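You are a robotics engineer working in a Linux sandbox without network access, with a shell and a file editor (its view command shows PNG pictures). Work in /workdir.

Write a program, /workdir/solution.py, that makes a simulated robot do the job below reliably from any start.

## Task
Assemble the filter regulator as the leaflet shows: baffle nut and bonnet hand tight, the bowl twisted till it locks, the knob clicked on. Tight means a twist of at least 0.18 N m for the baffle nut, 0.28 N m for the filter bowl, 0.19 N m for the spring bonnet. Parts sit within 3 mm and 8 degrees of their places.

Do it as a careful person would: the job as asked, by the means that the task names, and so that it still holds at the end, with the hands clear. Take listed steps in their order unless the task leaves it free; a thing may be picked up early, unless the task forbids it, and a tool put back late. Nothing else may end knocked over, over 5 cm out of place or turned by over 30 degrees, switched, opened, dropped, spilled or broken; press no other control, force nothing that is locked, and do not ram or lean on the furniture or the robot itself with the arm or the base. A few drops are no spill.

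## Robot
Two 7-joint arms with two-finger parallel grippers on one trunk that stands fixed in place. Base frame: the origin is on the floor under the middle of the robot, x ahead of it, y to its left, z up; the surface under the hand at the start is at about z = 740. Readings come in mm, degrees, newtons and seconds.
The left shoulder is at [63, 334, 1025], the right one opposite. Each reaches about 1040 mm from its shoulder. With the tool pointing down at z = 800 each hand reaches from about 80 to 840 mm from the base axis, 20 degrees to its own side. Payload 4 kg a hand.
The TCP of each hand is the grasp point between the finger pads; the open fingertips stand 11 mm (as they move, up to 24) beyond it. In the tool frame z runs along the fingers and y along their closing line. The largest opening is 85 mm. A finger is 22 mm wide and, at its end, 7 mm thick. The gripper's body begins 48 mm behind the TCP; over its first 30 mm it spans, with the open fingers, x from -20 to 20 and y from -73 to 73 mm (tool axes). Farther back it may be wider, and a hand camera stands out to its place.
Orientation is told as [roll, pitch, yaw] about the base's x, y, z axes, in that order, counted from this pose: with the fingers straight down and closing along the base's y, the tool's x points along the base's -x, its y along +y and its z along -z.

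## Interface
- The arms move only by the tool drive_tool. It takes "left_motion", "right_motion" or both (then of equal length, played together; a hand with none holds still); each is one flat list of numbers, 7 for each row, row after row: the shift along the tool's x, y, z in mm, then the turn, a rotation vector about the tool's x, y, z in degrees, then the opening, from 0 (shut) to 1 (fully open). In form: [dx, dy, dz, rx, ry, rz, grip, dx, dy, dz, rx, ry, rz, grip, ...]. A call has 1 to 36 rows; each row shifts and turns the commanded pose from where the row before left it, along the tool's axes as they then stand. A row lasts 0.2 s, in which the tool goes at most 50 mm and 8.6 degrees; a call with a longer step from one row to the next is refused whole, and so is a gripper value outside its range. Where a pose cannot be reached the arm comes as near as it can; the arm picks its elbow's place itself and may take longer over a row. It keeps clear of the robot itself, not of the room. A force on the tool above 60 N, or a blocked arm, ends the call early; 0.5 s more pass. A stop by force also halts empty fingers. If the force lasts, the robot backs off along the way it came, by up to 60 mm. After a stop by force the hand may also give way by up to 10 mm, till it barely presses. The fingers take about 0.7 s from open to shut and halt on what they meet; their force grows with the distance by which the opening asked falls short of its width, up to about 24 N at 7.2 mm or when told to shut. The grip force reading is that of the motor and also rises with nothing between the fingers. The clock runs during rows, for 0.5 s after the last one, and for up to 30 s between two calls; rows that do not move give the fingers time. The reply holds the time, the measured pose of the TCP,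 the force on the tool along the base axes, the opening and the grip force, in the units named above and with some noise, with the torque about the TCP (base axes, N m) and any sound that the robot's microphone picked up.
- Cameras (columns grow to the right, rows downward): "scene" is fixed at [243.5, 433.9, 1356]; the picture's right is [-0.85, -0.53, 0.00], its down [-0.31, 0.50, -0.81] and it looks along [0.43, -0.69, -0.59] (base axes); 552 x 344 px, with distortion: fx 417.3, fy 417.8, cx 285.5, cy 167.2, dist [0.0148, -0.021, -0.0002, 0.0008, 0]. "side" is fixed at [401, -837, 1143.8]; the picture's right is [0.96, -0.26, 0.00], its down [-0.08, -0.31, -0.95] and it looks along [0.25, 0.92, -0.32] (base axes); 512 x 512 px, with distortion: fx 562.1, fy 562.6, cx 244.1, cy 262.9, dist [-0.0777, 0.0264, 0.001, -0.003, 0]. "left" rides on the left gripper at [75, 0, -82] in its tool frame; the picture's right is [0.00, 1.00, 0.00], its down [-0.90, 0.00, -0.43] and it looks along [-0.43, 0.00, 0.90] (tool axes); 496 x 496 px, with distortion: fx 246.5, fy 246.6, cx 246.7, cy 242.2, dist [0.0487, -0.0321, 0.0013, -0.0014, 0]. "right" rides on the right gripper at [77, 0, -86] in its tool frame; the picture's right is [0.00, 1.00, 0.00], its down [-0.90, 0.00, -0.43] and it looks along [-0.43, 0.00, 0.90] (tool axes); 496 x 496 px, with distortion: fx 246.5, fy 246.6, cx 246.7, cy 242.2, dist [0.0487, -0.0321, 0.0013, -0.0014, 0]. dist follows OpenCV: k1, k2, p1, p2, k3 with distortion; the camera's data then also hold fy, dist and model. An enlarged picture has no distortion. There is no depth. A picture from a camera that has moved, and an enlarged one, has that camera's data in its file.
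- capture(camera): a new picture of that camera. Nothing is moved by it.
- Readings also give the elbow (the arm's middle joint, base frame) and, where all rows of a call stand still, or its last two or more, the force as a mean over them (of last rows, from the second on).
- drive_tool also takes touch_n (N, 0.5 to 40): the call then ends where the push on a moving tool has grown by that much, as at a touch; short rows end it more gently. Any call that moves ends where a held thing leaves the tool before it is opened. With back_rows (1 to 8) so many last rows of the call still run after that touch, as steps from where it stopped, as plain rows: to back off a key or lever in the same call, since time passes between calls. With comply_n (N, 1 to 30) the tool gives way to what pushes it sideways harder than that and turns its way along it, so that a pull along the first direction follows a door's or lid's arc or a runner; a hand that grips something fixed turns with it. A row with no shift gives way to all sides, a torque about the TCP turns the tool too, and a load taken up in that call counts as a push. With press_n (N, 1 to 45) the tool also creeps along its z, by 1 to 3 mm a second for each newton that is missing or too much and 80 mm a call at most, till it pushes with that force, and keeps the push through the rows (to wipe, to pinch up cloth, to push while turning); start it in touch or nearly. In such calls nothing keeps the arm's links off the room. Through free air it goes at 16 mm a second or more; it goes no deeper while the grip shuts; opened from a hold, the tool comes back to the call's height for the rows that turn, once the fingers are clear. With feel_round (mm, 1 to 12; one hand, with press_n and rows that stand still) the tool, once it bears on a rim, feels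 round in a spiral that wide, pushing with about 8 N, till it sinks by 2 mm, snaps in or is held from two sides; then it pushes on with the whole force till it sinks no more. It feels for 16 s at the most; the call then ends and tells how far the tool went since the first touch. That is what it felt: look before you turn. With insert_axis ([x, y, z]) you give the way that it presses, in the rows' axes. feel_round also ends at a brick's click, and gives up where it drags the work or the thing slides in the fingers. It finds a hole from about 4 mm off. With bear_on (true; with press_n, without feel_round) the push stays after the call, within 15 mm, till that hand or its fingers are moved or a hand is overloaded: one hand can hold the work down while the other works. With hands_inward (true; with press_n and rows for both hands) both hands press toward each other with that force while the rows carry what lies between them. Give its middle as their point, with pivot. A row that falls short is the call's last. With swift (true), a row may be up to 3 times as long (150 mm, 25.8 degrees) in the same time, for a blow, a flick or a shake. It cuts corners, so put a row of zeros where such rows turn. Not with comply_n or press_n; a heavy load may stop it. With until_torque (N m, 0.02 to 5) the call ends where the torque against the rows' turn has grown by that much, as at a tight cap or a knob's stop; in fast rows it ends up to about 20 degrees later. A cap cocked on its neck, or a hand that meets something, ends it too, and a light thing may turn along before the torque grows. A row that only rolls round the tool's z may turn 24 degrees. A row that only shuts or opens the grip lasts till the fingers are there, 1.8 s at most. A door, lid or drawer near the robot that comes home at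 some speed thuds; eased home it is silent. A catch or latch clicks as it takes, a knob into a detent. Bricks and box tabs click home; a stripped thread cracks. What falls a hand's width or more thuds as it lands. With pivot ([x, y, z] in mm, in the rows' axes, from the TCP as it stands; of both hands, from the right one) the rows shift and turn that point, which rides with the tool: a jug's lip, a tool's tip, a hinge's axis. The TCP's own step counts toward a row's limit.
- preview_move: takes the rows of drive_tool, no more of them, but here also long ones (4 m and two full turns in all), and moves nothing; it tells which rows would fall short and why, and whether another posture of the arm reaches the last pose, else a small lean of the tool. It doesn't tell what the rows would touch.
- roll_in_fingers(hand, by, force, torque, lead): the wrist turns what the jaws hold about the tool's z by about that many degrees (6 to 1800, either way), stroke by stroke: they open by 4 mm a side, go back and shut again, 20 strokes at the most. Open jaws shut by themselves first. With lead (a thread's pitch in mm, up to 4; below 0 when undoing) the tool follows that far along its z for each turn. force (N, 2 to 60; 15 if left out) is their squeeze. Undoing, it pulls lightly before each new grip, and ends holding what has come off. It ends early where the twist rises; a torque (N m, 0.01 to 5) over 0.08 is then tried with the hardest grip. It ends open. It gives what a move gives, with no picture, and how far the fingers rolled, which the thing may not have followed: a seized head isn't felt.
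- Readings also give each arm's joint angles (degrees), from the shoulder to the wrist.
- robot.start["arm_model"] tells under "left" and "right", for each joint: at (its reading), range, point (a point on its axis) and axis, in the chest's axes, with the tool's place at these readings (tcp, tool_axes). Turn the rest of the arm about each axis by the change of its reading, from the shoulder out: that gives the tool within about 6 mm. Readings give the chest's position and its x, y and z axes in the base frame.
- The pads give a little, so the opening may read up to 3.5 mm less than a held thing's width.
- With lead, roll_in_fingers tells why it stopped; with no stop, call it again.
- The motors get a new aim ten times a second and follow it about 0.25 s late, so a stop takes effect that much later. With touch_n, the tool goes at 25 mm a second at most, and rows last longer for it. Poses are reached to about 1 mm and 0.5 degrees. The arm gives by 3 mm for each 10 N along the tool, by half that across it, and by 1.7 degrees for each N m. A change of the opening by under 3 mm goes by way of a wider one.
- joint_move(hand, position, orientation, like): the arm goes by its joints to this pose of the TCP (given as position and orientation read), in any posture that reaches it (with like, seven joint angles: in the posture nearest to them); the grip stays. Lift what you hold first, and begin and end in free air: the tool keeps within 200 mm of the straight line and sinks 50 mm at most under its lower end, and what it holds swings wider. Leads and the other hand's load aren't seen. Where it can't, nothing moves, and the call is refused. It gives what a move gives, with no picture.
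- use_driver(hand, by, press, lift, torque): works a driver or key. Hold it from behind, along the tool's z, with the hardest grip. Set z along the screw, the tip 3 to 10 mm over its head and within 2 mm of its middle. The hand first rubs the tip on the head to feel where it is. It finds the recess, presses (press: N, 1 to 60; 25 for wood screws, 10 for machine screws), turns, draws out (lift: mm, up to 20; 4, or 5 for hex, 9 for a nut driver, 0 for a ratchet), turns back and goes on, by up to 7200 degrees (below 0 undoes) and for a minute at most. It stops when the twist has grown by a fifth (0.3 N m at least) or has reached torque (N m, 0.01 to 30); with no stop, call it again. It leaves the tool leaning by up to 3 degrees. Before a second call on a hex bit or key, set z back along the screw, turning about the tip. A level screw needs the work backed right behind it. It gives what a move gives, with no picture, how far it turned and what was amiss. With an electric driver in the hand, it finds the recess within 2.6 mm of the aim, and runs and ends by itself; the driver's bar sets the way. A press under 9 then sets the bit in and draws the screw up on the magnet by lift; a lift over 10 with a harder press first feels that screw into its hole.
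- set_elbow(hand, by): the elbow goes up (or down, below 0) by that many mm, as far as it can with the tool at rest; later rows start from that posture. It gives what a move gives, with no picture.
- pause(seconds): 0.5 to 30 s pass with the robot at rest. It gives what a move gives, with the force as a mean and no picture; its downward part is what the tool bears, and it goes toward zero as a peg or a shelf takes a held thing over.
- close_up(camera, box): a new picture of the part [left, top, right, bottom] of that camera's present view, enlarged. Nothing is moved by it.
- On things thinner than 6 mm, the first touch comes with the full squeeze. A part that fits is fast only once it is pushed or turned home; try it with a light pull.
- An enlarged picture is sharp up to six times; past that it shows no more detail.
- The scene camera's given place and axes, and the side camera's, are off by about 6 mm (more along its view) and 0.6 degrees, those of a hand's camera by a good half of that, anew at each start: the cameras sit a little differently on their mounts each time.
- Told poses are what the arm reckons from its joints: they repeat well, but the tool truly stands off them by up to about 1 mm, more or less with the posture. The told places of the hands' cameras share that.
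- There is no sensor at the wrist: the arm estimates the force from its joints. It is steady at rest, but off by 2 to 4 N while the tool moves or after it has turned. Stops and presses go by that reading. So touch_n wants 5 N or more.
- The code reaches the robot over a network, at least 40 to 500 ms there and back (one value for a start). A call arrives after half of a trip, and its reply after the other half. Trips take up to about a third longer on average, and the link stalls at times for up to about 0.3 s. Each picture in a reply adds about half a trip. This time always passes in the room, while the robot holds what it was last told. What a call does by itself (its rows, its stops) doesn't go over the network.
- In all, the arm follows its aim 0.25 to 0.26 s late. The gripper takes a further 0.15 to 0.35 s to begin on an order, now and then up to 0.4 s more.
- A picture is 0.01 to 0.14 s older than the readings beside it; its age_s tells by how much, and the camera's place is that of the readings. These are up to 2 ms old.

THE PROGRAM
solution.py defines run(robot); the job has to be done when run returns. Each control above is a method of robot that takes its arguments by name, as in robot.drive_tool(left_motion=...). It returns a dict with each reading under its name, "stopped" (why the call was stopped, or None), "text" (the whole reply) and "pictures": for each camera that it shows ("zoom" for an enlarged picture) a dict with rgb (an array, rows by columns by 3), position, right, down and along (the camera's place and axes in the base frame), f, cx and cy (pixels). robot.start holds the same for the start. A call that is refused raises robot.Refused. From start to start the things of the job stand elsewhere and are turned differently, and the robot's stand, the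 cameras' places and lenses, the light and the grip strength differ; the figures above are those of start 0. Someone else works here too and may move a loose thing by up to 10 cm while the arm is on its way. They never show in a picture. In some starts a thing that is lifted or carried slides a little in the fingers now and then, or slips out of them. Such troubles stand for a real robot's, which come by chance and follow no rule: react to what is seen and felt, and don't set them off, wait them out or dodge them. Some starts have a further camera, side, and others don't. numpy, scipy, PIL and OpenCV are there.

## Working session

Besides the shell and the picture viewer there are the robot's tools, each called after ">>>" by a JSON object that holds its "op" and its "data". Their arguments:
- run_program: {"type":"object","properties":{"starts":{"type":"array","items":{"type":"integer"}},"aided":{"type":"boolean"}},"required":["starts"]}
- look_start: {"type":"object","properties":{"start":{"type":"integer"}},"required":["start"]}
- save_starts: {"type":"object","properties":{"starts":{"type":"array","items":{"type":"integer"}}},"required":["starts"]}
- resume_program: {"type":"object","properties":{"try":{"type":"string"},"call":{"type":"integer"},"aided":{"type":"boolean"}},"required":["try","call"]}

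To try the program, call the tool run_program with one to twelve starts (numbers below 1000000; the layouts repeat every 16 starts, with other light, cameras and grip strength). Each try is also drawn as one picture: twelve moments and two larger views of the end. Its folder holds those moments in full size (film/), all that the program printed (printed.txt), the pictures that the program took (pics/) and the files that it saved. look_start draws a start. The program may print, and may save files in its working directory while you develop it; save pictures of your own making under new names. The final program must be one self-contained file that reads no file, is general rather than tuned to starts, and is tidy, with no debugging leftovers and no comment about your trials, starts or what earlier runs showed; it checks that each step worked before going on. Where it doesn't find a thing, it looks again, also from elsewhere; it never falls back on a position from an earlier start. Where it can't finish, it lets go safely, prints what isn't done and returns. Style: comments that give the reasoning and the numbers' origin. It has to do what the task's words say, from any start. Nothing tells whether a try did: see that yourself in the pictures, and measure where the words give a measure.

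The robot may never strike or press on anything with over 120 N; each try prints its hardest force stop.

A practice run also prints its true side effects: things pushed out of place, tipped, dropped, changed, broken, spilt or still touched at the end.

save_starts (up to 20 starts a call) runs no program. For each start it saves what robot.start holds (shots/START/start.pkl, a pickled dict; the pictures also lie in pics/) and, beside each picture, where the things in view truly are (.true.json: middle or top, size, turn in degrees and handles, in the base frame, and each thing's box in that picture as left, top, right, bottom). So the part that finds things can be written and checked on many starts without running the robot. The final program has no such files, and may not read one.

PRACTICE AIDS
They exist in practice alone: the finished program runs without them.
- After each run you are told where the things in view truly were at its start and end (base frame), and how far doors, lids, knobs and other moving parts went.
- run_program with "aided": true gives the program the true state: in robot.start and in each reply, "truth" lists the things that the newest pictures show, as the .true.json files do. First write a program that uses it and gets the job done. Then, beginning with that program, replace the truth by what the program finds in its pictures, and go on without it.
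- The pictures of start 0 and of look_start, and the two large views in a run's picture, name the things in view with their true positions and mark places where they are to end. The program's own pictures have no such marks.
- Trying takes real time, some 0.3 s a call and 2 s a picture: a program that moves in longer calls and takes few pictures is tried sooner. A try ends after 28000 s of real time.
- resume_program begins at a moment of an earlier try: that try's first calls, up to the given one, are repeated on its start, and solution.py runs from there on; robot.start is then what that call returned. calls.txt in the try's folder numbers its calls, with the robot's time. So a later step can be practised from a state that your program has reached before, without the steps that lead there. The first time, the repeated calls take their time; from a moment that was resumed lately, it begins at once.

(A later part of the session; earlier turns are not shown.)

```bash
cd /workdir; cat src/1_geometry.py src/2_vision.py
```

```text
"""Assembles the filter regulator.

Both hand cameras survey the bench. The head is moved to where both arms reach it, lengthwise across
the robot. Each part is found by its colour, measured by fitting its outline to a close-up, and set on in
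the leaflet's order. For the three parts that are twisted, one hand holds the head while the other turns.
Every move starts from a fresh survey, so whatever has shifted or fallen is picked up where it now is.

Lengths are in mm and angles in degrees. The sizes of the parts and the gripper were measured in close-ups.
"""
from functools import lru_cache

import cv2
import numpy as np
from scipy.ndimage import maximum_filter, maximum_filter1d
from scipy.spatial import cKDTree
from scipy.spatial.transform import Rotation

X, Y, Z = np.eye(3)


class Mishap(Exception):
    """A move did not go as planned: let go safely, look again and choose anew."""


# ---------------------------------------------------------------- geometry

def turn(vector):
    """Rotation matrix of a rotation vector in degrees."""
    return Rotation.from_rotvec(np.asarray(vector, float), degrees=True).as_matrix()


def turn_of(matrix):
    return Rotation.from_matrix(matrix).as_rotvec(degrees=True)


def unit(v):
    return v / (np.linalg.norm(v, axis=-1, keepdims=True) + 1e-12)


def bearing(v):
    return np.degrees(np.arctan2(v[1], v[0]))


def across(v):
    """Length of the level part of a vector."""
    return np.hypot(v[..., 0], v[..., 1])


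def grid(step, *reach):
    """All points of a regular grid around the origin."""
    axes = [np.arange(-np.ceil(r / step), np.ceil(r / step) + 1) * step for r in reach]
    return np.stack(np.meshgrid(*axes, indexing="ij"), -1).reshape(-1, len(reach))


def line(a, b, gap):
    """Points along a line, and its direction at each."""
    a, b = np.array(a, float), np.array(b, float)
    n = max(2, int(np.linalg.norm(b - a) / gap))
    return a + (np.arange(n)[:, None] + 0.5) / n * (b - a), np.tile(unit(b - a), (n, 1))


def circle(radius, height, gap):
    """Points round a level circle, and its direction at each."""
    a = np.linspace(0, 2 * np.pi, max(16, int(2 * np.pi * radius / gap)), endpoint=False)
    return (np.stack([radius * np.cos(a), radius * np.sin(a), height + 0 * a], 1),
            np.stack([-np.sin(a), np.cos(a), 0 * a], 1))


def joined(curves):
    return tuple(np.vstack([curve[k] for curve in curves] + [np.zeros((0, 3))]) for k in (0, 1))


class Pose:
    """A rigid placement: origin p, axes as the columns of R."""

    def __init__(self, p=(0, 0, 0), R=None):
        self.p = np.array(p, float)
        self.R = np.eye(3) if R is None else np.array(R, float)

    def __mul__(self, other):
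        return Pose(self.p + self.R @ other.p, self.R @ other.R)

    def inverse(self):
        return Pose(-self.R.T @ self.p, self.R.T)

    def out(self, points):
        return np.asarray(points, float) @ self.R.T + self.p

    def into(self, points):
        return (np.asarray(points, float) - self.p) @ self.R

    def moved(self, shift):
        return Pose(self.p + shift, self.R)

    def at_height(self, z):
        return Pose([*self.p[:2], z], self.R)

    def nudged(self, x):
        """Shifted by x[:3] and turned about its own origin by x[3:6], both in the outer frame."""
        return Pose(self.p + x[:3], turn(x[3:6]) @ self.R)


# Each shape tells which points are inside it, and which edges it would show to an eye (both in its own frame).
# The inside is shrunk by a quarter millimetre so that a surface does not hide its own edges.

class Turned:
    """A solid of revolution, from its outline (radius, height); rims and flanks are the edges that show."""
    CELL = 0.1

    def __init__(self, outline, rims=None, flanks=None):
        self.rims = [v for v in outline if v[0] > 0] if rims is None else rims
        self.flanks = [(a, b) for a, b in zip(outline, outline[1:]) if b[1] - a[1] > 2] if flanks is None else flanks
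        self.low = min(z for _, z in outline) - 1
        cells = np.round((np.array(outline, float) - [0, self.low]) / self.CELL).astype(np.int32)
        mask = cv2.fillPoly(np.zeros(cells.max(0)[::-1] + 10, np.uint8), [cells], 1)
        self.mask = cv2.erode(mask, np.ones((5, 5), np.uint8)) > 0

    def inside(self, P):
        i = np.clip((P[..., 2] - self.low) / self.CELL, 0, self.mask.shape[0] - 1).astype(int)
        j = np.minimum(across(P) / self.CELL, self.mask.shape[1] - 1).astype(int)
        return self.mask[i, j]

    def edges(self, eye, gap):
        curves = [circle(r, z, gap) for r, z in self.rims]
        for (r0, z0), (r1, z1) in self.flanks:
            # A cone's outline lies where the line of sight grazes it.
            c = (r0 + (r1 - r0) * (eye[2] - z0) / (z1 - z0)) / max(across(eye), 1e-6)
            if abs(c) < 0.98:
                for a in np.arctan2(eye[1], eye[0]) + np.array([-1, 1]) * np.arccos(c):
                    way = np.array([np.cos(a), np.sin(a), 0])
                    curves.append(line(r0 * way + z0 * Z, r1 * way + z1 * Z, gap))
        return joined(curves)


class Dome:
    """The upper half of a flattened ball."""

    def __init__(self, radius, height):
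        self.radius, self.squash = radius, np.array([1, 1, height / radius])

    def inside(self, P):
        return (P[..., 2] > 0) & (np.linalg.norm(P / self.squash, axis=-1) < self.radius - 0.25)

    def edges(self, eye, gap):
        # Unflattened, the outline is a circle square to the line of sight.
        eye = eye / self.squash
        near = self.radius / np.linalg.norm(eye)
        side = unit(np.cross(eye, [0.01, 0.02, 1]))
        axes = np.stack([side, np.cross(unit(eye), side), unit(eye)])
        P, T = (v @ axes * self.squash for v in circle(self.radius * np.sqrt(1 - near ** 2), self.radius * near, gap))
        return P[P[:, 2] > 0], unit(T[P[:, 2] > 0])


class Block:
    """A box between two corners; lines are the edges that show."""

    def __init__(self, a, b, lines=()):
        self.low, self.high, self.lines = np.minimum(a, b), np.maximum(a, b), lines

    def inside(self, P):
        return ((P > self.low + 0.25) & (P < self.high - 0.25)).all(-1)

    def edges(self, eye, gap):
        return joined([line(a, b, gap) for a, b in self.lines])


class Body:
    """Several shapes, each given alone or with its offset."""

    def __init__(self, *pieces):
        pieces = [piece if isinstance(piece, tuple) else (piece, (0, 0, 0)) for piece in pieces]
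        self.pieces = [(shape, np.array(offset, float)) for shape, offset in pieces]

    def inside(self, P):
        return np.any([shape.inside(P - offset) for shape, offset in self.pieces], 0)

    def edges(self, eye, gap):
        curves = [(shape.edges(eye - offset, gap), offset) for shape, offset in self.pieces]
        return joined([(P + offset, T) for (P, T), offset in curves])


# ---------------------------------------------------------------- seeing

# Colours as (brightness, red over green, blue over yellow) in natural logs, less those of the blue bench top,
# which cancels the light and the camera's cast: the mean and the tolerance of each.
PAINTS = {
    "bench": ((0.0, 0.0, 0.0), (0.4, 0.045, 0.08)),
    "glass": ((-0.15, 0.05, -0.08), (0.3, 0.04, 0.06)),
    "grey": ((0.1, 0.09, -0.15), (0.3, 0.045, 0.07)),
    "white": ((0.27, 0.13, -0.2), (0.22, 0.06, 0.09)),
    "lime": ((-0.2, 0.15, -1.0), (0.35, 0.08, 0.25)),
    "brown": ((-0.55, 0.33, -0.65), (0.4, 0.08, 0.2)),
    "brass": ((-0.45, 0.22, -0.68), (0.45, 0.07, 0.18)),
    "dusky": ((-1.0, 0.15, -0.35), (0.4, 0.1, 0.25)),
    "black": ((-1.45, 0.09, -0.06), (0.5, 0.12, 0.18)),
    "green": ((-0.75, -0.47, -0.3), (0.45, 0.2, 0.2)),
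    "blue": ((-0.5, -0.38, 0.7), (0.4, 0.2, 0.25)),
}


def likeness(tint, paint):
    mean, tolerance = np.float32(PAINTS[paint])
    return np.exp(-0.5 * (((tint - mean) / tolerance) ** 2).sum(-1))


def sample(image, uv):
    """The image, interpolated at pixel places of any shape (cv2.remap wants them in short rows)."""
    flat = uv.reshape(-1, 2).astype(np.float32)
    n = len(flat)
    flat = np.vstack([flat, np.zeros((1024 - n % 1024, 2), np.float32)]).reshape(-1, 1024, 2)
    out = cv2.remap(image, flat, None, cv2.INTER_LINEAR, borderMode=cv2.BORDER_REPLICATE)
    return out.reshape(-1, *image.shape[2:])[:n].reshape(uv.shape[:-1] + image.shape[2:])


def told_pose(picture):
    u, _, vt = np.linalg.svd(np.stack([picture[k] for k in ("right", "down", "along")], 1))
    return Pose(picture["position"], u @ vt)


class View:
    """A hand camera's picture, with the poses of the tool and of the camera (eye)."""

    def __init__(self, picture, tool, mount):
        self.tool, self.eye = tool, tool * mount
        self.f = np.array([picture["f"], picture.get("fy", picture["f"])], float)
        self.centre = np.array([picture["cx"], picture["cy"]], float)
        self.dist = picture.get("dist")
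        self.rgb = rgb = picture["rgb"].astype(np.float32)
        self.size = np.array(rgb.shape[1::-1])
        # The square root evens out the grain between dark and bright, so one threshold serves for all edges.
        tone = cv2.GaussianBlur(np.sqrt(rgb + 4), (0, 0), 0.9)
        self.gx, self.gy = cv2.Sobel(tone, -1, 1, 0) / 8, cv2.Sobel(tone, -1, 0, 1) / 8
        self.grain = float(np.percentile(np.linalg.norm(self.gx[::2, ::2], axis=2), 40)) + 0.01
        r, g, b = np.moveaxis(np.log(cv2.GaussianBlur(rgb, (0, 0), 0.6) + 8), -1, 0)
        self.tint = np.stack([(r + g + b) / 3, r - g, b - (r + g) / 2], -1)

    def balance(self, bench):
        """Take the bench's colour off the tints; its brightness comes from this picture, if enough of it shows."""
        self.tint -= np.float32(bench)
        weight = likeness(self.tint * np.float32([0.3, 1, 1]), "bench")
        self.tint[..., 0] -= (weight * self.tint[..., 0]).sum() / (weight.sum() + 0.02 * weight.size)

    def project(self, P, eye=None):
        q = (eye or self.eye).into(P)
        xy = q[..., :2] / np.maximum(q[..., 2:], 1.0)
        if self.dist is not None:
            k1, k2, p1, p2, k3 = self.dist
            x, y = xy[..., 0], xy[..., 1]
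            r2 = np.minimum(x * x + y * y, 2.5)  # beyond the picture's corners the polynomial would fold back
            g = 1 + r2 * (k1 + r2 * (k2 + r2 * k3))
            xy = np.stack([x * g + 2 * p1 * x * y + p2 * (r2 + 2 * x * x),
                           y * g + p1 * (r2 + 2 * y * y) + 2 * p2 * x * y], -1)
        return self.centre + self.f * xy

    def within(self, uv, margin=0):
        return ((uv >= margin) & (uv <= self.size - 1 - margin)).all(-1)

    def scale(self, point):
        """Pixels a millimetre at that point."""
        return self.f[0] / max(self.eye.into(point)[2], 10)

    def gradient(self, uv, normal):
        return sample(self.gx, uv) * normal[..., :1] + sample(self.gy, uv) * normal[..., 1:]


RAY_STEPS = np.r_[0.7:8:0.7, 8:40:1.5, 40:130:3.0]


def in_sight(view, eye, P, solids):
    """Which points are in the picture and not behind any of the solids (shape, pose)."""
    seen = view.within(view.project(P, eye), 4)
    rays = P[seen, None] + RAY_STEPS[:, None] * unit(eye.p - P[seen])[:, None]
    seen[seen] = ~np.any([shape.inside(pose.into(rays)).any(1) for shape, pose in solids], 0)
    return seen


def seen_edges(view, eye, shape, pose, others):
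    """A shape's visible edge points in its own frame, their pixels and the directions across them."""
    P, T = shape.edges(pose.into(eye.p), max(0.5, 4 / view.scale(pose.p)))
    seen = in_sight(view, eye, pose.out(P), [(shape, pose), *others])
    P, T = P[seen], T[seen]
    uv = view.project(pose.out(P), eye)
    return P, uv, unit(view.project(pose.out(P + 0.05 * T), eye) - uv)[:, ::-1] * [1, -1]


def search(view, shape, pose, others, shifts):
    """The best of the shifted poses, by how much of the outline lies on edges, and that share."""
    P, _, normal = seen_edges(view, view.eye, shape, pose, others)
    if len(P) < 20:
        return pose, 0.0
    some = np.linspace(0, len(P) - 1, min(len(P), 300)).astype(int)
    P, normal = pose.out(P[some]), normal[some]
    scores = []
    for chunk in np.array_split(shifts, len(shifts) // 500 + 1):
        uv = view.project(P + chunk[:, None])
        strength = np.linalg.norm(view.gradient(uv, normal[None]), axis=-1) * view.within(uv)
        scores.extend(np.tanh(strength / (8 * view.grain)).mean(1))
    return pose.moved(shifts[np.argmax(scores)]), max(scores)


def nearest_edges(view, uv, normal, span):
    """How far along each normal the nearest clear edge lies (pixels), and how far it can be trusted."""
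    s = np.arange(-np.ceil(span) - 1, np.ceil(span) + 1.1, 0.5)
    strip, along = uv[:, None] + s[:, None] * normal[:, None], normal[:, None, ::-1] * [1, -1]
    m = np.linalg.norm(sum(view.gradient(strip + k * along, normal[:, None]) for k in (-1.5, 0, 1.5)), axis=-1) / 3
    mid = m[:, 1:-1]
    trust = np.clip((mid / view.grain - 1.8) / 4, 0, 1) * (mid >= m[:, :-2]) * (mid > m[:, 2:])
    i, k = np.arange(len(uv)), np.argmax(trust * mid ** 0.25 * np.exp(-(s[1:-1] / span) ** 2), 1)
    a, b, c = m[i, k], m[i, k + 1], m[i, k + 2]
    return s[k + 1] + 0.25 * np.clip((a - c) / np.minimum(a - 2 * b + c, -1e-9), -1, 1), trust[i, k]


def refine(scene, x, spread):
    """Adjust x till the outlines of scene(x), a list of (view, eye, shape, pose, others), lie on the edges.

    spread tells how far each unknown may be off. Returns x and the share of the outlines that was matched.
    """
    first = x = np.array(x, float)
    prior = 1 / np.asarray(spread, float) ** 2
    for span in (0.9, 0.6, 0.4, 0.3):  # edges are sought ever nearer to the outline
        terms = []
        for view, eye, shape, pose, others in scene(x):
            P, uv, normal = seen_edges(view, eye, shape, pose, others)
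            pixels = max(1.5, span * view.scale(pose.p))
            offset, trust = nearest_edges(view, uv, normal, pixels)
            terms.append((P, uv + offset[:, None] * normal, normal / (0.3 * pixels), trust))

        def misfit(x):
            return np.concatenate([((view.project(pose.out(P), eye) - goal) * normal).sum(1)
                                   for (view, eye, _, pose, _), (P, goal, normal, _) in zip(scene(x), terms)])
        trust, r = np.concatenate([term[3] for term in terms]), misfit(x)
        J = np.stack([(misfit(x + 0.01 * e) - r) / 0.01 for e in np.eye(len(x))], 1)
        step = np.zeros(len(x))
        for _ in range(6):  # reweighting drops the points that caught a wrong edge
            w = trust / (1 + (r + J @ step) ** 2) ** 2
            step = np.linalg.solve((J.T * w) @ J + np.diag(prior), -(J.T * w) @ r - prior * (x - first))
        x = x + step
    matched = (np.abs(r + J @ step) < 1.5) & (trust > 0.1)
    return x, matched.mean() if len(matched) > 20 else 0.0


def fit(view, shape, guess, others=(), reach=(4, 4, 0), side=3, lift=0.02, tilt=0.01, yaws=(0,)):
    """The pose of a shape near a guess, and the share of its outline that was matched.

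    It is sought within reach of the guess and at the yaws; side, lift and tilt tell how free it is after that.
    """
    shifts = grid(max(0.35 if not reach[2] else 0.6, 2 / view.scale(guess.p)), *reach)
    leads = [search(view, shape, guess.nudged([0, 0, 0, 0, 0, yaw]), others, shifts) for yaw in yaws]
    fits = []
    for rough, _ in sorted(leads, key=lambda lead: -lead[1])[:3]:
        x, share = refine(lambda x: [(view, view.eye, shape, rough.nudged(x), others)], np.zeros(6),
                          [side, side, lift, tilt, tilt, 2 if len(yaws) > 1 else 0.01])
        fits.append((rough.nudged(x), share))
    return max(fits, key=lambda found: found[1])


def paint_match(view, part, pose, others=()):
    """How well the visible faces of a part at that pose have its colours."""
    matches = []
    for paint, (r0, z0), (r1, z1) in part.faces:
        P = pose.out(np.vstack([circle(r0 + k * (r1 - r0), z0 + k * (z1 - z0), 2)[0] for k in (0, 0.5, 1)]))
        P = P[in_sight(view, view.eye, P, [(part.shape, pose), *others])]
        if len(P) > 8:
            matches.append(likeness(sample(view.tint, view.project(P)), paint).mean())
    return float(np.mean(matches)) if matches else 0.0
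```

```bash
cd /workdir; cat src/3_parts.py src/4_hand.py
```

```text
# ---------------------------------------------------------------- the parts

class Part:
    """A thing of the job. Its frame stands on the middle of its foot, z up.

    columns   upright cylinders (x, y, radius, top) that enclose it, for keeping clear of it
    faces     painted bands (paint, from, to) along its outline, for telling it from others
    signs     level rings (paint, inner radius, outer radius, height) by which a survey finds it
    grip, tip the width that the fingers take, and the height of their tips on it
    Heights of its foot above the bench as it goes on, at socket (x along the head):
    clear     the top of what it passes over    mouth   where it has to be centred
    rest      where the fingers let go          seat    where it ends
    twist     the twist that makes it tight (N m), with the pitch of its thread, or none for a twist lock
    snap      the push that clicks it on (N)
    """

    def __init__(self, name, shape, columns, faces, signs=None, grip=0, tip=0, socket=0,
                 clear=0, mouth=0, rest=0, seat=0, twist=0, pitch=0, snap=0):
        self.name, self.shape, self.faces, self.grip, self.tip = name, shape, faces, grip, tip
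        self.columns = np.array([(0, 0, *column)[-4:] for column in columns], float)
        self.radius, self.height = self.columns[:, 2:].max(0)
        self.signs = signs or [(paint, a[0], b[0], a[1]) for paint, a, b in faces if a[1] == b[1] > 0]
        self.socket, self.clear, self.mouth, self.rest, self.seat = socket, clear, mouth, rest, seat
        self.twist, self.pitch, self.snap = twist, pitch, snap
        self.foot = np.vstack([circle(r, 0, 6)[0] + [x, y, 0] for x, y, r, _ in self.columns])
        self.skin = np.vstack([self.foot] + [circle(r, z, 6)[0] + [x, y, 0] for x, y, r, z in self.columns])


STUD, BOSS = -40.0, 40.0  # the two sockets, along the head's x
TOP = 36.0  # of the head's block

HEAD = Part(
    "head",
    Body(Block((-74, -28, 0), (74, 28, TOP - 0.3),
               [((-72, s * 28, TOP - 0.4), (72, s * 28, TOP - 0.4)) for s in (-1, 1)]
               + [((s * 74, -26, TOP - 0.4), (s * 74, 26, TOP - 0.4)) for s in (-1, 1)]),
         (Turned([(23.4, TOP - 1), (27.5, TOP - 1), (27.5, 44.3), (24.9, 44.3), (23.4, 42.8)],
                 [(27.5, 44.3), (24.9, 44.3), (23.4, 42.8), (23.4, TOP), (27.5, TOP)], []), STUD * X),
         (Turned([(0, TOP - 1), (3, TOP - 1), (3, 85.8), (2.1, 87), (0, 87)],
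                 [(2.1, 87)], [((3, TOP + 2), (3, 85.5))]), STUD * X),
         (Turned([(19, TOP - 1), (21.9, TOP - 1), (21.9, 45.2), (20.1, 46.1), (19, 45)],
                 [(21.9, 45.2), (20.1, 46.1), (19, 45), (19, TOP), (6.8, TOP)], []), BOSS * X)),
    [(x, 0, 28, TOP) for x in (-20, 0, 20, 46)] + [(x, y, 11, TOP) for x in (-65, 65) for y in (-19, 0, 19)]
    + [(x, 0, 9, 28) for x in (-78, 78)] + [(STUD, 0, 28, 45), (STUD, 0, 3, 87), (BOSS, 0, 22, 46)],
    [], grip=56, tip=10)

RING = Part(
    "swirl ring",
    Turned([(3.5, 0), (15, 0), (15, 8.5), (8.3, 8.5), (8.3, 11.5), (6.8, 13), (3.5, 13)],
           [(15, 8.5), (8.3, 11.5), (6.8, 13), (3.5, 13), (8.3, 8.5)], []),
    [(19, 13)], [("lime", (9, 8.5), (14, 8.5))],
    grip=37, tip=2.5, socket=STUD, clear=87, mouth=87, rest=43.5, seat=36)  # the fingertips stay above the collar

ELEMENT = Part(
    "filter element",
    Turned([(8.9, 0), (12.9, 0), (12.9, 32), (8.9, 32)], [(12.9, 0), (12.9, 31.8), (8.9, 32)]),
    [(13, 32)], [("brown", (9.7, 32), (12.2, 32))],
    grip=25.6, tip=12, socket=STUD, clear=87, mouth=49, rest=44.5, seat=44.5)

NUT = Part(
    "baffle nut",
    Turned([(3.3, 0), (17, 0), (17, 10), (3.3, 10)], flanks=[]),
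    [(17.5, 10)], [("white", (5, 10), (15, 10))],
    grip=33.3, tip=1.5, socket=STUD, clear=87, mouth=87, rest=82.5, seat=76.7, twist=0.18, pitch=1)

BOWL = Part(
    "filter bowl",
    Body(Turned([(0, 0), (23, 0), (23, 9), (24.2, 9), (24.2, 18), (23, 18.8), (23, 56.5), (0, 56.5)],
                [(23, 0), (24.2, 9), (24.2, 18), (23, 18.8)], [((24.2, 9), (24.2, 18)), ((23, 20), (23, 56))]),
         (Dome(23, 16.3), 56.5 * Z), Turned([(0, 72.5), (4.35, 72.5), (4.35, 81.5), (0, 81.5)])),
    [(24.5, 64), (17, 73), (5, 82)], [("black", (1, 81.5), (3, 81.5))], [("black", 0, 3, 80), ("glass", 9, 17, 68)],
    grip=45.6, tip=28, socket=STUD, clear=87, mouth=44.3, rest=37, seat=36, twist=0.28)

POPPET = Part(
    "valve poppet",
    Turned([(0, 0), (6, 0), (6, 5.5), (5.6, 6.8), (3, 7.6), (3, 17.3), (2.3, 18), (0, 18)],
           [(6, 0), (5.9, 5.5), (3, 7.6), (3, 17.3), (2.3, 18)]),
    [(6, 18)], [("brass", (0.5, 18), (1.6, 18)), ("black", (3.8, 7.4), (5, 7))], [("dusky", 0, 4, 9)],
    grip=6, tip=9, socket=BOSS, clear=46, mouth=TOP, rest=29, seat=18)  # the fingertips stay above the block

DIAPHRAGM = Part(
    "diaphragm",
    Turned([(0, 0), (18.5, 0), (18.5, 2), (13, 2), (13, 3.2), (5.5, 3.2), (5.5, 14.5), (4, 17), (0, 17)],
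           [(18.5, 0), (18.5, 2), (13, 3.1), (4, 17)], [((5.5, 4), (5.5, 14.5))]),
    [(18.5, 4), (5.5, 17)], [("black", (14.5, 2), (17, 2)), ("brass", (7, 3.2), (12, 3.2))],
    grip=10.8, tip=8.5, socket=BOSS, clear=46, mouth=46, rest=36, seat=36)

SPRING = Part(
    "range spring",
    Turned([(6.7, 0), (9.3, 0), (9.3, 31), (6.7, 31)], [(9.3, 1.3), (9.3, 30.7), (6.7, 30.7)], [((9.2, 1), (9.2, 30))]),
    [(9.5, 32)], [("green", (7.4, 31), (8.6, 31))], [("green", 7.4, 8.6, z) for z in (2, 30)],
    grip=18.6, tip=14, socket=BOSS, clear=53, mouth=53, rest=39.7, seat=39.7)

BONNET = Part(
    "spring bonnet",
    Turned([(0, 0), (25, 0), (25, 13), (15, 22), (14, 40), (5, 40), (5, 50), (4, 51), (0, 51)]),
    [(25.5, 14), (20, 22), (15, 40), (5, 51)], [("black", (23, 15), (17, 20.3)), ("black", (7, 40), (12, 40))],
    [("black", 0, 21, 18)],
    grip=29, tip=23.5, socket=BOSS, clear=72, mouth=46, rest=41, seat=36, twist=0.19, pitch=2)

KNOB = Part(
    "setting knob",
    Turned([(0, 0), (16, 0), (16, 20), (14, 22), (0, 22)]),
    [(16.5, 22)], [("blue", (1, 22), (12, 22))],
    grip=32.3, tip=5, socket=BOSS, clear=87, mouth=87, rest=76, seat=76, snap=14)

PARTS = [RING, ELEMENT, NUT, BOWL, POPPET, DIAPHRAGM, SPRING, BONNET, KNOB]  # in the leaflet's order


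# ---------------------------------------------------------------- a hand

DOWN = np.diag([-1.0, 1.0, -1.0])  # the tool's axes at an orientation of zero
BENCH = 740.0  # height of the bench top, as the task gives it; each arm measures its own offset from it
TRAVEL = 160.0  # of the TCP above the bench: shut fingertips then pass 18 mm over the fitted bowl


def upright(position, yaw):
    return Pose(position, turn([0, 0, yaw]) @ DOWN)


def tip_reach(width):
    """How far the fingertips stand beyond the TCP: 11 mm when open, more as they swing in on their 57 mm links."""
    return 11 + 0.96 * (np.sqrt(57.15 ** 2 - (width / 2 - 4.9) ** 2) - 43)


def fingers(width):
    """The fingers as a camera sees them, in the tool frame: the pads with their edges, and the links behind."""
    h, tip = width / 2 + (0.3 if width > 84 else 0.0), tip_reach(width)
    pieces = []
    for s in (-1, 1):
        lines = [((11, s * (h + d), tip - 36), (11, s * (h + d), tip - 7)) for d in (1.55, 6.65)]
        lines += [((-11, s * h, tip - 30), (-11, s * h, tip - 7)), ((-5, s * h, tip), (5, s * h, tip)),
                  ((11, s * (h + 2), tip - 37.6), (11, s * (h + 6), tip - 37.6)),
                  ((11, s * (h + 1), tip - 3.35), (11, s * (h + 6), tip - 3.35))]
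        pieces += [Block((-11, s * h, tip - 37.6), (11, s * (h + 6.65), tip), lines),
                   Block((-7, s * (h + 6), tip - 60), (7, s * (h + 13), tip - 9)),
                   Block((-19, s * (h + 2), tip - 90), (13, s * (h + 25), tip - 41))]
    return Body(*pieces)


@lru_cache
def hull(width):
    """Points on the outside of the gripper, its camera and the wrist, in the tool frame, for keeping clear."""
    h, tip = width / 2, tip_reach(width)
    # Stations (half thickness, y, z) up the back of a finger, and up its inner link.
    back = [(11, h, tip), (11, h + 7, tip), (11, h + 7, tip - 9), (8, h + 13, tip - 10), (8, h + 14, tip - 32),
            (20, h + 15, tip - 38), (14, h + 32, tip - 45), (14, 66, -62), (14, 70, -90)]
    inner = [(11, h, tip), (11, h, tip - 36), (20, h, tip - 38), (20, 0, -58)]
    rails = np.vstack([line(a, b, 5)[0] for run in (back, inner) for a, b in zip(run, run[1:])] + [back])
    points = [rails * [k, s, 1] for k in (-1, -0.5, 0, 0.5, 1) for s in (-1, 1)]
    points += [circle(radius, z, 10)[0] for radius, z in ((25, -62), (38, -72), (38, -100), (47, -140), (47, -180))]
    points += [grid(10, 20, 20, 20) + [82, 0, -92], grid(10, 10, 20, 20) + [-55, 0, -102]]  # camera; plug box
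    return np.vstack(points)


class Hand:
    """One arm with its gripper and camera."""

    def __init__(self, robot, side, readings):
        self.robot, self.side, self.readings = robot, side, readings
        self.sign = 1 if side == "left" else -1
        self.offset = np.zeros(3)  # added to this arm's readings, it puts the bench top at BENCH
        self.aim = self.pose  # the commanded pose, from which the rows count
        self.opening = 85.0
        self.load = self.held = None  # the part in the fingers, and its pose in the tool frame
        self.heard = ""
        self.lens = robot.start["pictures"][side]
        self.told_mount = self.mount = self.pose.inverse() * told_pose(self.lens)
        self.bench = None  # the bench's colour to this camera
        self.calibrated = self.levelled = False
        model = robot.start["arm_model"][side]
        shoulder, elbow, wrist = np.array(model["point"])[[1, 3, 5]]
        self.shoulder = robot.start["chest position"] + shoulder @ np.array(robot.start["chest axes"])
        # The wrist is kept 15 mm short of the stretched arm, where its joints still answer small moves.
        self.span = np.linalg.norm(elbow - shoulder) + np.linalg.norm(wrist - elbow) - 15
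        self.length = np.linalg.norm(model["tcp"] - wrist)

    def read(self, name):
        return self.readings[f"{self.side}_{name}"]

    @property
    def pose(self):
        turned = Rotation.from_euler("xyz", self.read("orientation"), degrees=True).as_matrix()
        return Pose(self.read("position") + self.offset, turned @ DOWN)

    @property
    def width(self):
        return self.read("width")

    def slack(self, tcp, axis=-Z):
        """How much farther the arm could stretch with the tool there, pointing along that axis."""
        return self.span - np.linalg.norm(tcp - self.length * axis - self.shoulder, axis=-1)

    def reaches(self, tcp, axis=-Z, margin=0):
        """Whether the tool gets over that place at its travelling height."""
        return self.slack(tcp * [1, 1, 0] + (BENCH + TRAVEL) * Z, axis) >= margin

    def unwound(self, yaw):
        """The yaw as the last joint counts it, whose range is centred about 130 degrees toward the arm's side."""
        return (yaw - 130 * self.sign + 180) % 360 - 180 + 130 * self.sign

    def can_roll(self, yaw):
        """The joint turns 175 degrees either way; the rest of the arm's posture takes up to 20 of them."""
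        return abs(self.unwound(yaw) - 130 * self.sign) <= 155

    def yaw_of(self, pose):
        return self.unwound(bearing([pose.R[1, 1] - pose.R[0, 0], -pose.R[0, 1] - pose.R[1, 0]]))

    def holds(self, part):
        """The pads give by up to 3.5 mm, and the swirl ring's vanes make its width vary."""
        return abs(self.width - part.grip) < 0.15 * part.grip + 2

    def within_reach(self, pose):
        """The pose, drawn toward the shoulder as far as the arm needs."""
        while self.slack(pose.p, pose.R[:, 2]) < 0:
            pose = pose.moved(5 * unit((self.shoulder - pose.p) * [1, 1, 0]))
        return pose

    def call(self, name, **arguments):
        try:
            reply = getattr(self.robot, name)(**arguments)
        except self.robot.Refused as refusal:
            raise Mishap(f"{name} was refused: {refusal}") from None
        self.readings.update(reply)
        self.heard += str(reply.get("heard", ""))
        DEV.call(self, name, arguments, reply)  # DEV
        return reply

    def follow(self, poses, **options):
        """Drive through the poses, one row each. True if it ended early at a touch that was asked for."""
        for i in range(0, len(poses), 36):
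            rows, at = [], self.aim
            for pose in poses[i:i + 36]:
                step, at = at.inverse() * pose, pose
                rows += [*np.round(step.p, 3), *turn_of(step.R), self.opening / 85]
            reply = self.call("drive_tool", **{f"{self.side}_motion": [float(v) for v in rows]}, **options)
            miss = np.r_[self.pose.p - at.p, turn_of(self.pose.R @ at.R.T)]
            astray = np.linalg.norm(miss[:3]) > 6 or np.linalg.norm(miss[3:]) > 4
            # The commanded pose can't be read. After a stop it is where the tool stands, and after a longer way
            # (which is through free air) the estimate is drawn toward the measured pose, so that it can't drift.
            travelled = np.linalg.norm(at.p - self.aim.p) > 15
            self.aim = self.pose if reply["stopped"] or astray else at.nudged(0.3 * miss * travelled)
            if self.load and not self.holds(self.load):
                lost, self.load = self.load, None
                raise Mishap(f"the {lost.name} slipped out of the fingers")
            if reply["stopped"]:
                if "until_torque" in options or "touch_n" in options and "as much as was asked" in reply["stopped"]:
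                    return True
                raise Mishap(reply["stopped"])
            if astray:
                raise Mishap(f"the {self.side} hand fell short of its aim")
        return False

    def between(self, a, b, step):
        """Poses from a to b, rolling the way that keeps the last joint in its range."""
        ends = []
        for pose in (a, b):
            yaw = self.yaw_of(pose)
            ends.append(np.r_[pose.p, turn_of(pose.R @ upright(pose.p, yaw).R.T), yaw])
        way = ends[1] - ends[0]
        n = int(np.ceil(max(1, np.linalg.norm(way[:3]) / step, np.linalg.norm(way[3:]) / 7.5)))  # a row turns 8.6 at most
        return [upright(w[:3], w[6]).nudged(np.r_[0, 0, 0, w[3:6]]) for w in np.linspace(*ends, n + 1)[1:]]

    def move(self, *goals, step=40.0, **options):
        """Go through the goals at step mm a row, and come to rest."""
        poses, at = [], self.aim
        for goal in goals:
            poses += self.between(at, goal, step)
            at = goal
        return self.follow(poses + [at], **options)

    def fly(self, goal):
        """Go to the goal with empty fingers: straight up, over everything, and straight down, feeling the way."""
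        tops = [self.within_reach(pose.at_height(max(pose.p[2], BENCH + TRAVEL))) for pose in (self.aim, goal)]
        if goal.p[2] > BENCH + TRAVEL - 1:
            self.move(*tops, goal)
        elif self.move(*tops) or self.move(goal, step=5, touch_n=14):
            raise Mishap(f"the {self.side} hand met something on its way down")

    def shift(self, by, **options):
        return self.move(self.aim.moved(by), **options)

    def twist(self, by, step):
        """Roll clockwise about the tool's own axis. Returns the torque, which grows as something resists."""
        poses = [self.aim * Pose(R=turn(a * Z)) for a in np.linspace(0, by, int(abs(by) / step + 0.99) + 1)]
        self.follow(poses[1:] + poses[-1:])
        return self.read("torque")[2]

    def set_opening(self, opening):
        self.opening = float(np.clip(opening, 0, 85))
        self.follow([self.aim] * 2)

    def release(self, by=8):
        self.load = None
        self.set_opening(self.width + by)

    def view(self, picture):
        view = View(picture, (told_pose(picture) * self.told_mount.inverse()).moved(self.offset), self.mount)
        if self.bench is not None:
            view.balance(self.bench)
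        return view

    def capture(self):
        return self.view(self.call("capture", camera=self.side)["pictures"][self.side])

    def look_at_bench(self):
        """A whole picture; the first also gives the bench's colour, which fills most of the stretch ahead."""
        view = self.capture()
        if self.bench is None:
            self.bench = np.median(sample(view.tint, view.project(grid(10, 130, 200, 0) + [650, 0, BENCH])), 0)
            view.balance(self.bench)
        DEV.keep(f"v{DEV.n:04d}", view, bench=self.bench)  # DEV
        return view

    def close_up(self, points, margin):
        """An enlarged picture of the points with a margin round them; it is sharp up to six times."""
        camera = View(self.lens, self.pose, self.mount)
        points = np.atleast_2d(points)
        uv, pad = camera.project(points), margin * camera.scale(points.mean(0))
        low, high = uv.min(0) - pad, uv.max(0) + pad
        half = np.clip((high - low).max() / 2, camera.size.min() / 12, camera.size.min() / 2)
        middle = np.clip((low + high) / 2, half, camera.size - half)
        box = [int(v) for v in (*(middle - half), *(middle + half))]
        return self.view(self.call("close_up", camera=self.side, box=box)["pictures"]["zoom"])

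    def in_view(self, but):
        """The fingers and their load, as solids that hide what is behind them."""
        loads = [] if self.load in (None, but) else [(self.load.shape, self.pose * self.held)]
        return [(fingers(self.width), self.pose)] + loads

    def find_own_fingers(self):
        """Correct the camera's place from the open fingers: the told one is off by up to a centimetre."""
        view, shape = self.capture(), fingers(self.width)
        shifts = grid(0.7, 5, 5, 12) * [1, 1, 1.5] @ view.eye.R.T  # most of the error lies along the view
        seen, _ = search(view, shape, view.tool, [], shifts)
        rough = self.mount = self.mount.moved(-view.tool.into(seen.p))
        views = [self.close_up(self.pose.out([[11, s * 50, -27], [-11, s * 42, 11]]), 6) for s in (-1, 1)]

        def scene(x):
            return [(view, view.tool * rough.nudged(x), shape, view.tool, []) for view in views]
        # The pads' edges lie 1.5 mm apart, so several starts are tried against catching the wrong one.
        starts = [(0, 0, 0), (1, 0, 0), (-1, 0, 0), (1, 0, -1.5), (-1, 0, 1.5)]
        x, share = max((refine(scene, (*start, 0, 0, 0), [3, 3, 3, 0.01, 0.01, 0.3]) for start in starts),
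                       key=lambda found: found[1])
        DEV.log("fingers", self.side, rough.nudged(x).p - self.told_mount.p, x[3:], share)  # DEV
        self.calibrated = share > 0.6
        self.mount = rough.nudged(x) if self.calibrated else self.told_mount
```

```bash
cd /workdir; cat src/5_bench.py src/6_plan.py
```

```text
# ---------------------------------------------------------------- finding things on the bench

CELL = 1.5  # a survey picture shows about that much in a pixel
MAP = np.stack(np.meshgrid(np.arange(380, 880, CELL), np.arange(-480, 480, CELL), BENCH, indexing="ij"), -1)[:, :, 0]
FOUND = 0.25  # of the quality of a fit: the thing itself gives 0.3 to 0.9, anything else next to nothing


def cell_of(P):
    cells = np.round((np.asarray(P)[..., :2] - MAP[0, 0, :2]) / CELL).astype(int)
    return tuple(np.moveaxis(np.clip(cells, 0, np.array(MAP.shape[:2]) - 1), -1, 0))


def from_above(view, paint, height):
    """A map of how much a level plane at that height above the bench looks like the paint."""
    uv = view.project(MAP + height * Z)
    return sample(likeness(view.tint, paint), uv) * view.within(uv)


def averaged(image, stencil, reach):
    """The map's mean under a stencil, which tells of points within reach whether they belong to it."""
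    points = grid(CELL, reach, reach)
    kernel = stencil(points).astype(np.float32).reshape(round(len(points) ** 0.5), -1)
    return np.maximum(cv2.filter2D(image, -1, kernel / kernel.sum()), 0)


def ringed(image, inner, outer):
    return averaged(image, lambda P: abs(across(P) - (inner + outer) / 2) <= (outer - inner + CELL) / 2, outer + CELL)


def peaks(score, count=4):
    cells = np.argwhere((score == maximum_filter(score, 15)) & (score > 0.02))
    return sorted(map(tuple, cells), key=lambda cell: -score[cell])[:count]


def hunches(view, part):
    """Where the part may stand, as (score, pose): its colours in their pattern, with bench top around them."""
    bare = from_above(view, "bench", 0)
    if part is not HEAD:
        signs = [ringed(from_above(view, paint, z), inner, outer) for paint, inner, outer, z in part.signs]
        score = np.prod(signs, 0) ** (1 / len(signs)) * ringed(bare, part.radius + 5, part.radius + 14)
        return [(score[cell], Pose(MAP[cell])) for cell in peaks(score, 8)]
    grey, scores, yaws = from_above(view, "grey", TOP), [], np.arange(0, 180, 10)
    for yaw in yaws:
        def beyond_block(P):
            return (np.abs(P @ turn(yaw * Z)[:2, :2]) - [74, 28]).max(1)
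        scores.append(averaged(grey, lambda P: beyond_block(P) < 0, 80)
                      * averaged(bare, lambda P: abs(beyond_block(P) - 20) < 12, 125))
    score, best = np.max(scores, 0), np.argmax(scores, 0)
    return [(score[cell], Pose(MAP[cell], turn(yaws[best[cell]] * Z))) for cell in peaks(score)]


def clearance(points, columns):
    """How far each point stays from the columns (x, y, radius, top), beside or above them."""
    points = points[:, None]
    gaps = np.maximum(across(points[..., :2] - columns[:, :2]) - columns[:, 2], points[..., 2] - columns[:, 3])
    return gaps.min(1, initial=999)


def columns_of(things):
    return np.vstack([np.zeros((0, 4))] + [
        np.c_[pose.out(part.columns[:, :3] * [1, 1, 0])[:, :2], part.columns[:, 2], pose.p[2] + part.columns[:, 3]]
        for part, pose in things.items()])


class Bench:
    """What is known of the things of the job: where they stand, and which are on the head."""

    def __init__(self):
        self.places = {}  # of the head and the loose parts
        self.fitted = {}  # the parts on the head, with the height of their feet
        self.room = None  # a map of the distance to the nearest edge, painted line or thing of another job
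        self.open = None  # a map of where things may be put down
        self.failed = []  # the grips that were in use at a mishap

    def on_head(self, part, height):
        return Pose(self.places[HEAD].out([part.socket, 0, height]))

    def things(self, *but):
        """Every known thing with its pose; leaving out the head leaves out what is on it."""
        things = {part: pose for part, pose in self.places.items() if part not in but}
        if HEAD in things:
            things.update({part: self.on_head(part, z) for part, z in self.fitted.items() if part not in but})
        return things

    def measure(self, hand, part, guess, view=None, others=(), **freedom):
        """Fit a thing to a close-up. Returns its pose and a quality, from its outline and its colours."""
        view = view or hand.close_up(guess.out(part.skin), 12)
        others = [*others, *hand.in_view(part)] + [
            (other.shape, pose) for other, pose in self.things(part).items() if across(pose.p - guess.p) < 160]
        shape = part.shape
        if part is HEAD:  # what is on it hides its own edges, and stands in for them
            shape = Body(shape, *[(other.shape, (other.socket, 0, z)) for other, z in self.fitted.items()])
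        pose, quality = fit(view, shape, guess, others, **freedom)
        if part.faces:
            quality *= paint_match(view, part, pose, others) ** 0.5
        DEV.fit(part, view, shape, pose, others, quality, guess)  # DEV
        return pose, quality

    def confirm(self, hand, part, view=None, others=()):
        """Measure a thing where it was last seen. It is forgotten if it is no longer there."""
        yaws = np.arange(-3, 3.1, 0.75) if part is HEAD and view is None else (0,)
        pose, quality = self.measure(hand, part, self.places[part], view, others, reach=(6, 6, 0), yaws=yaws)
        if quality < FOUND:
            del self.places[part]
            raise Mishap(f"the {part.name} is not where it was")
        self.places[part] = pose
        return pose

    def seek(self, views, part):
        """Look closely at the likeliest places for a thing, in the views of both hands."""
        known = self.things(part)
        solids, columns = [(other.shape, pose) for other, pose in known.items()], columns_of(known)
        leads = [(score, hand, pose) for hand, view in views.items() for score, pose in hunches(view, part)
                 if clearance(pose.p[None], columns)[0] > 0
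                 and in_sight(view, view.eye, pose.out([0.8 * part.height * Z]), solids)[0]]
        best = FOUND
        for _, hand, guess in sorted(leads, key=lambda lead: -lead[0])[:5]:
            if part is HEAD:  # the map tells its line only to some degrees, and not which end is which
                view = hand.close_up(guess.out(part.skin), 25)
                fits = [self.measure(hand, part, guess.nudged([0, 0, 0, 0, 0, flip]), view,
                                     reach=(14, 14, 0), yaws=range(-10, 11)) for flip in (0, 180)]
            else:
                fits = [self.measure(hand, part, guess, reach=(12, 12, 0))]
            pose, quality = max(fits, key=lambda found: found[1])
            if quality > best:
                best, self.places[part] = quality, pose
            if best > 1.6 * FOUND:
                break

    def survey(self, views, parts):
        """Check the known places and seek the rest; large things first, as they rule out places for the small."""
        parts = sorted(parts, key=lambda part: (part is not HEAD, part is POPPET))
        for part in parts:
            if part in self.places:
                try:
                    self.confirm(min(views, key=lambda hand: across(hand.pose.p - self.places[part].p)), part)
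                except Mishap:
                    pass
        for part in parts:
            if part not in self.places:
                self.seek(views, part)
        self.map_room(views.values())

    def map_room(self, views):
        """The work space is the bare bench top, with what the job's own things hide of it."""
        usable = np.zeros(MAP.shape[:2], np.uint8)
        for view in views:
            usable |= ringed(from_above(view, "bench", 0), 0, 2) > 0.25
        for x, y, radius, top in columns_of(self.things()):
            foot = np.array([x, y, BENCH])
            eye = min((view.eye.p for view in views), key=lambda eye: across(eye - foot))
            shade = eye + (foot - eye) * (eye[2] - BENCH) / (eye[2] - top)
            ends = [tuple(int(v) for v in cell_of(point))[::-1] for point in (foot, shade)]
            cv2.line(usable, *ends, 1, int(2 * (1.2 * radius + 8) / CELL))
        self.room = cv2.distanceTransform(np.pad(usable, 1), cv2.DIST_L2, 5)[1:-1, 1:-1] * CELL
        # Of the open stretches the widest is this job's; the others lie beyond the painted line.
        _, areas = cv2.connectedComponents((self.room > 38).astype(np.uint8))
        self.open = areas == areas.flat[np.argmax(self.room)]


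# ---------------------------------------------------------------- choosing grips and places

LEANS = (0, 8, 15, 22, 30)  # a tool that leans forward reaches farther
APPROACH = 65.0  # the holding hand comes in along its axis from that far back


def gripping(part, place, R, along=0.0):
    """The tool's pose, with axes R, that holds a part standing at that place (along: off its middle)."""
    lean = round(R[2, 0], 2)
    # A leaning pad takes the part 4 mm toward its low corner, and that corner (7 mm on) keeps the tips' height.
    on_tip = np.array([-4 * np.sign(lean), 0, tip_reach(part.grip)])
    return Pose(place.out([along, 0, part.tip + 7 * abs(lean)]) - R @ on_tip, R)


def spread(part):
    """The opening with which the fingers go over a part: 6 mm a side covers the error of a close look."""
    return part.grip + 12


def holding(head, part):
    """The tool's pose that holds the head while the part is twisted.

    It takes the far end and leans 45 degrees outward, which leaves the other hand free to turn all round.
    """
    end = -np.sign(part.socket)
    outward = end * head.R[:, 0]
    return Pose(head.out([64 * end, 0, 26]), turn(45 * np.cross(Z, outward)) @ upright(head.p, bearing(outward)).R)


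class Grip:
    """A way to take a part (and to put it down at goal), with its gap to the nearest thing, and its cost."""

    def __init__(self, bench, hand, part, place, yaw, lean, along=0.0, goal=None):
        self.hand, self.lean, self.along = hand, lean, along
        self.tool = gripping(part, place, upright(place.p, yaw).R @ turn(-lean * Y), along)
        tools = [self.tool] + ([goal * place.inverse() * self.tool] if goal else [])
        self.gap, self.nearest, self.cost = 8.0, None, np.inf  # more room than 8 mm is no gain
        yaws = [hand.yaw_of(tool) for tool in tools]
        if not all(hand.can_roll(yaw) and hand.reaches(tool.p, tool.R[:, 2]) for yaw, tool in zip(yaws, tools)):
            return
        points = hull(spread(part))
        obstacles = [(other, tool.out(points), columns_of({other: pose}))
                     for other, pose in bench.things(part).items() for tool in tools if across(pose.p - tool.p) < 240]
        if part is HEAD:  # the fingers must also pass what stands on it
            own = columns_of({other: pose for other, pose in bench.things().items() if other in (HEAD, *bench.fitted)})
            obstacles.append((HEAD, self.tool.out(points), own[own[:, 3] > BENCH + TOP + 1]))
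        for other, points, columns in obstacles:
            gap = clearance(points[points[:, 2] < columns[:, 3].max() + 8], columns).min(initial=999)
            if gap < self.gap:
                self.gap, self.nearest = gap, other
        # Room counts most, then not failing the same way twice, an upright tool, the nearer arm and little rolling.
        self.part, self.yaw = part, yaws[0]
        failures = sum(old.part is part and old.hand is hand and abs(old.yaw - self.yaw) < 35 for old in bench.failed)
        self.cost = (-10 * self.gap + 15 * failures + 2 * abs(lean) + along + 0.05 * across(place.p - hand.shoulder)
                     + 0.1 * np.abs(np.diff([0] + yaws)).sum())


def best_grip(bench, hands, part, place, leans=(0,), goal=None):
    """The cheapest grip, or None if the part is out of reach."""
    if part is HEAD:  # across its block; with the bowl on, the fingers stay 7 mm farther from that end
        ways = [(bearing(place.R[:, 0]) + flip, side * lean, along)
                for flip in (0, 180) for lean in leans for side in (1, -1) for along in (0, 7)]
        grips = [Grip(bench, hand, part, place, *way, goal) for hand in hands for way in ways]
    else:
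        grips = [Grip(bench, hand, part, place, hand.sign * yaw, lean)
                 for hand in hands for yaw in range(-20, 271, 10) for lean in leans if not lean or yaw <= 90]
    return min((grip for grip in grips if grip.cost < np.inf), key=lambda grip: grip.cost, default=None)


def crowding(part, local, twists):
    """The gap between a loose part, at places in the head's frame, and the room that the work on the head takes.

    That is the head with a margin, the hand that moves it, and the hand that holds it for the earlier twists.
    """
    head = Pose()
    points = [grid(4, 88, 32, 0), gripping(HEAD, head, DOWN).out(hull(spread(HEAD)))]
    points += [holding(head, other).out(hull(80)) for other in twists if PARTS.index(other) < PARTS.index(part)]
    points = np.vstack(points)
    return cKDTree(points[points[:, 2] < part.height + 8, :2]).query(local[..., :2])[0] - part.radius


def choose_site(bench, hands, todo):
    """Where the head should stand for the rest of the job, and the loose parts that are in the way there.

    The choice takes the fewest moves. Its present place competes with narrower margins, so that it stays put.
    """
    head, twists = bench.places[HEAD], [part for part in todo if part.twist]
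    sites = grid(10, 150, 160, 30) + [600, 0, 90]
    sites = np.vstack([[*head.p[:2], bearing(head.R[:, 0])], sites, sites + [0, 0, 180]])
    moved = np.arange(len(sites)) > 0
    ex = np.stack([np.cos(np.radians(sites[:, 2])), np.sin(np.radians(sites[:, 2])), 0 * moved], 1)
    ey, middle = np.cross(Z, ex), np.c_[sites[:, :2], np.full(len(sites), BENCH)]

    feet = middle[:, None] + HEAD.foot[::8, :1] * ex[:, None] + HEAD.foot[::8, 1:2] * ey[:, None]
    usable = ~moved | (bench.open[cell_of(middle)] & (bench.room[cell_of(feet)].min(1) > 12))
    served = {socket: np.array([hand.reaches(middle + socket * ex, margin=15 * moved) for hand in hands])
              for socket in (STUD, BOSS)}
    for part in todo:
        usable &= served[part.socket].any(0)
    for part in twists:  # with the head across the robot, each arm works at its own end and they never cross
        near = holding(Pose(), part) * Pose(-APPROACH * Z)
        tcp, axis = middle + near.p[0] * ex + near.p[2] * Z, near.R[0, 2] * ex + near.R[2, 2] * Z
        left, right = served[part.socket] & [hand.slack(tcp, axis) > 15 * moved for hand in hands[::-1]]
        usable &= np.where(part.socket * ex[:, 1] > 0, left, right) & (abs(ex[:, 1]) > np.cos(np.radians(36)))

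    cost = moved * (3.5 if bench.fitted else 1.5) + across(middle - head.p) / 2000 + 0.3 * abs(ex[:, 0])
    cost += 0.1 * (1 - ex @ head.R[:, 0]) + abs(middle[:, 1]) / 500
    blocks = {}
    for part, place in bench.places.items():
        if part is not HEAD and place.p[2] < BENCH + 5:
            local = np.stack([((place.p - middle) * axis).sum(1) for axis in (ex, ey)], 1)
            gap = crowding(part, local, twists)
            blocks[part] = gap < np.where(moved, 10, 2 if twists else -np.inf)
            takers = np.array([hand.reaches(place.p) for hand in hands])
            cost += (blocks[part] | ~served[part.socket][takers].any(0)) + 0.02 * np.clip(25 - gap, 0, 15)
    cost[~usable] = np.inf
    options = [(cost[0], 0, head)]
    for yaw in np.unique(sites[1:, 2]):  # how well a hand can take it there depends mostly on the turn
        i = np.argmin(np.where(moved & (sites[:, 2] == yaw), cost, np.inf))
        site = Pose(middle[i], turn(yaw * Z))
        grip = moved[i] and cost[i] < cost[0] and best_grip(bench, hands, HEAD, head, LEANS, site)
        if grip:
            options.append((cost[i] + 0.15 * (8 - max(grip.gap, 0)) + 0.01 * abs(grip.lean), i, site))
    least, best, site = min(options, key=lambda option: option[0])
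    if least == np.inf:
        raise Mishap("the head can't be brought to where both hands reach it")
    return site, [part for part in blocks if blocks[part][best]]


def choose_spot(bench, hands, hand, part, tool, site, todo):
    """The nearest roomy spot for a part that the hand holds at that tool pose, as a shift across the bench.

    From there an upright hand should be able to take it straight to the head, once that stands at its site.
    """
    shifts = grid(10, 300, 400, 0)
    spots = (tool * hand.held).at_height(BENCH).p + shifts
    gap = clearance(spots, columns_of(bench.things(part))) - part.radius
    usable = bench.open[cell_of(spots)] & hand.reaches(tool.p + shifts, tool.R[:, 2]) & (gap > 12)
    cost = across(shifts) + 10 * np.clip(40 - gap, 0, None)
    if site:
        gap = crowding(part, site.into(spots), [other for other in todo if other.twist])
        takers = [other for other in hands if other.reaches(site.out(part.socket * X))]
        cost += 1000 * (gap < 20) + 1000 * ~np.any([other.reaches(spots, margin=15) for other in takers], 0)
    points, columns = tool.out(hull(spread(part))), columns_of(bench.things(part))
    for i in np.argsort(np.where(usable, cost, np.inf))[:usable.sum()]:
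        if (clearance(points + shifts[i], columns) > 6).all():
            return shifts[i]
    raise Mishap(f"there is no room to put the {part.name} down")
```

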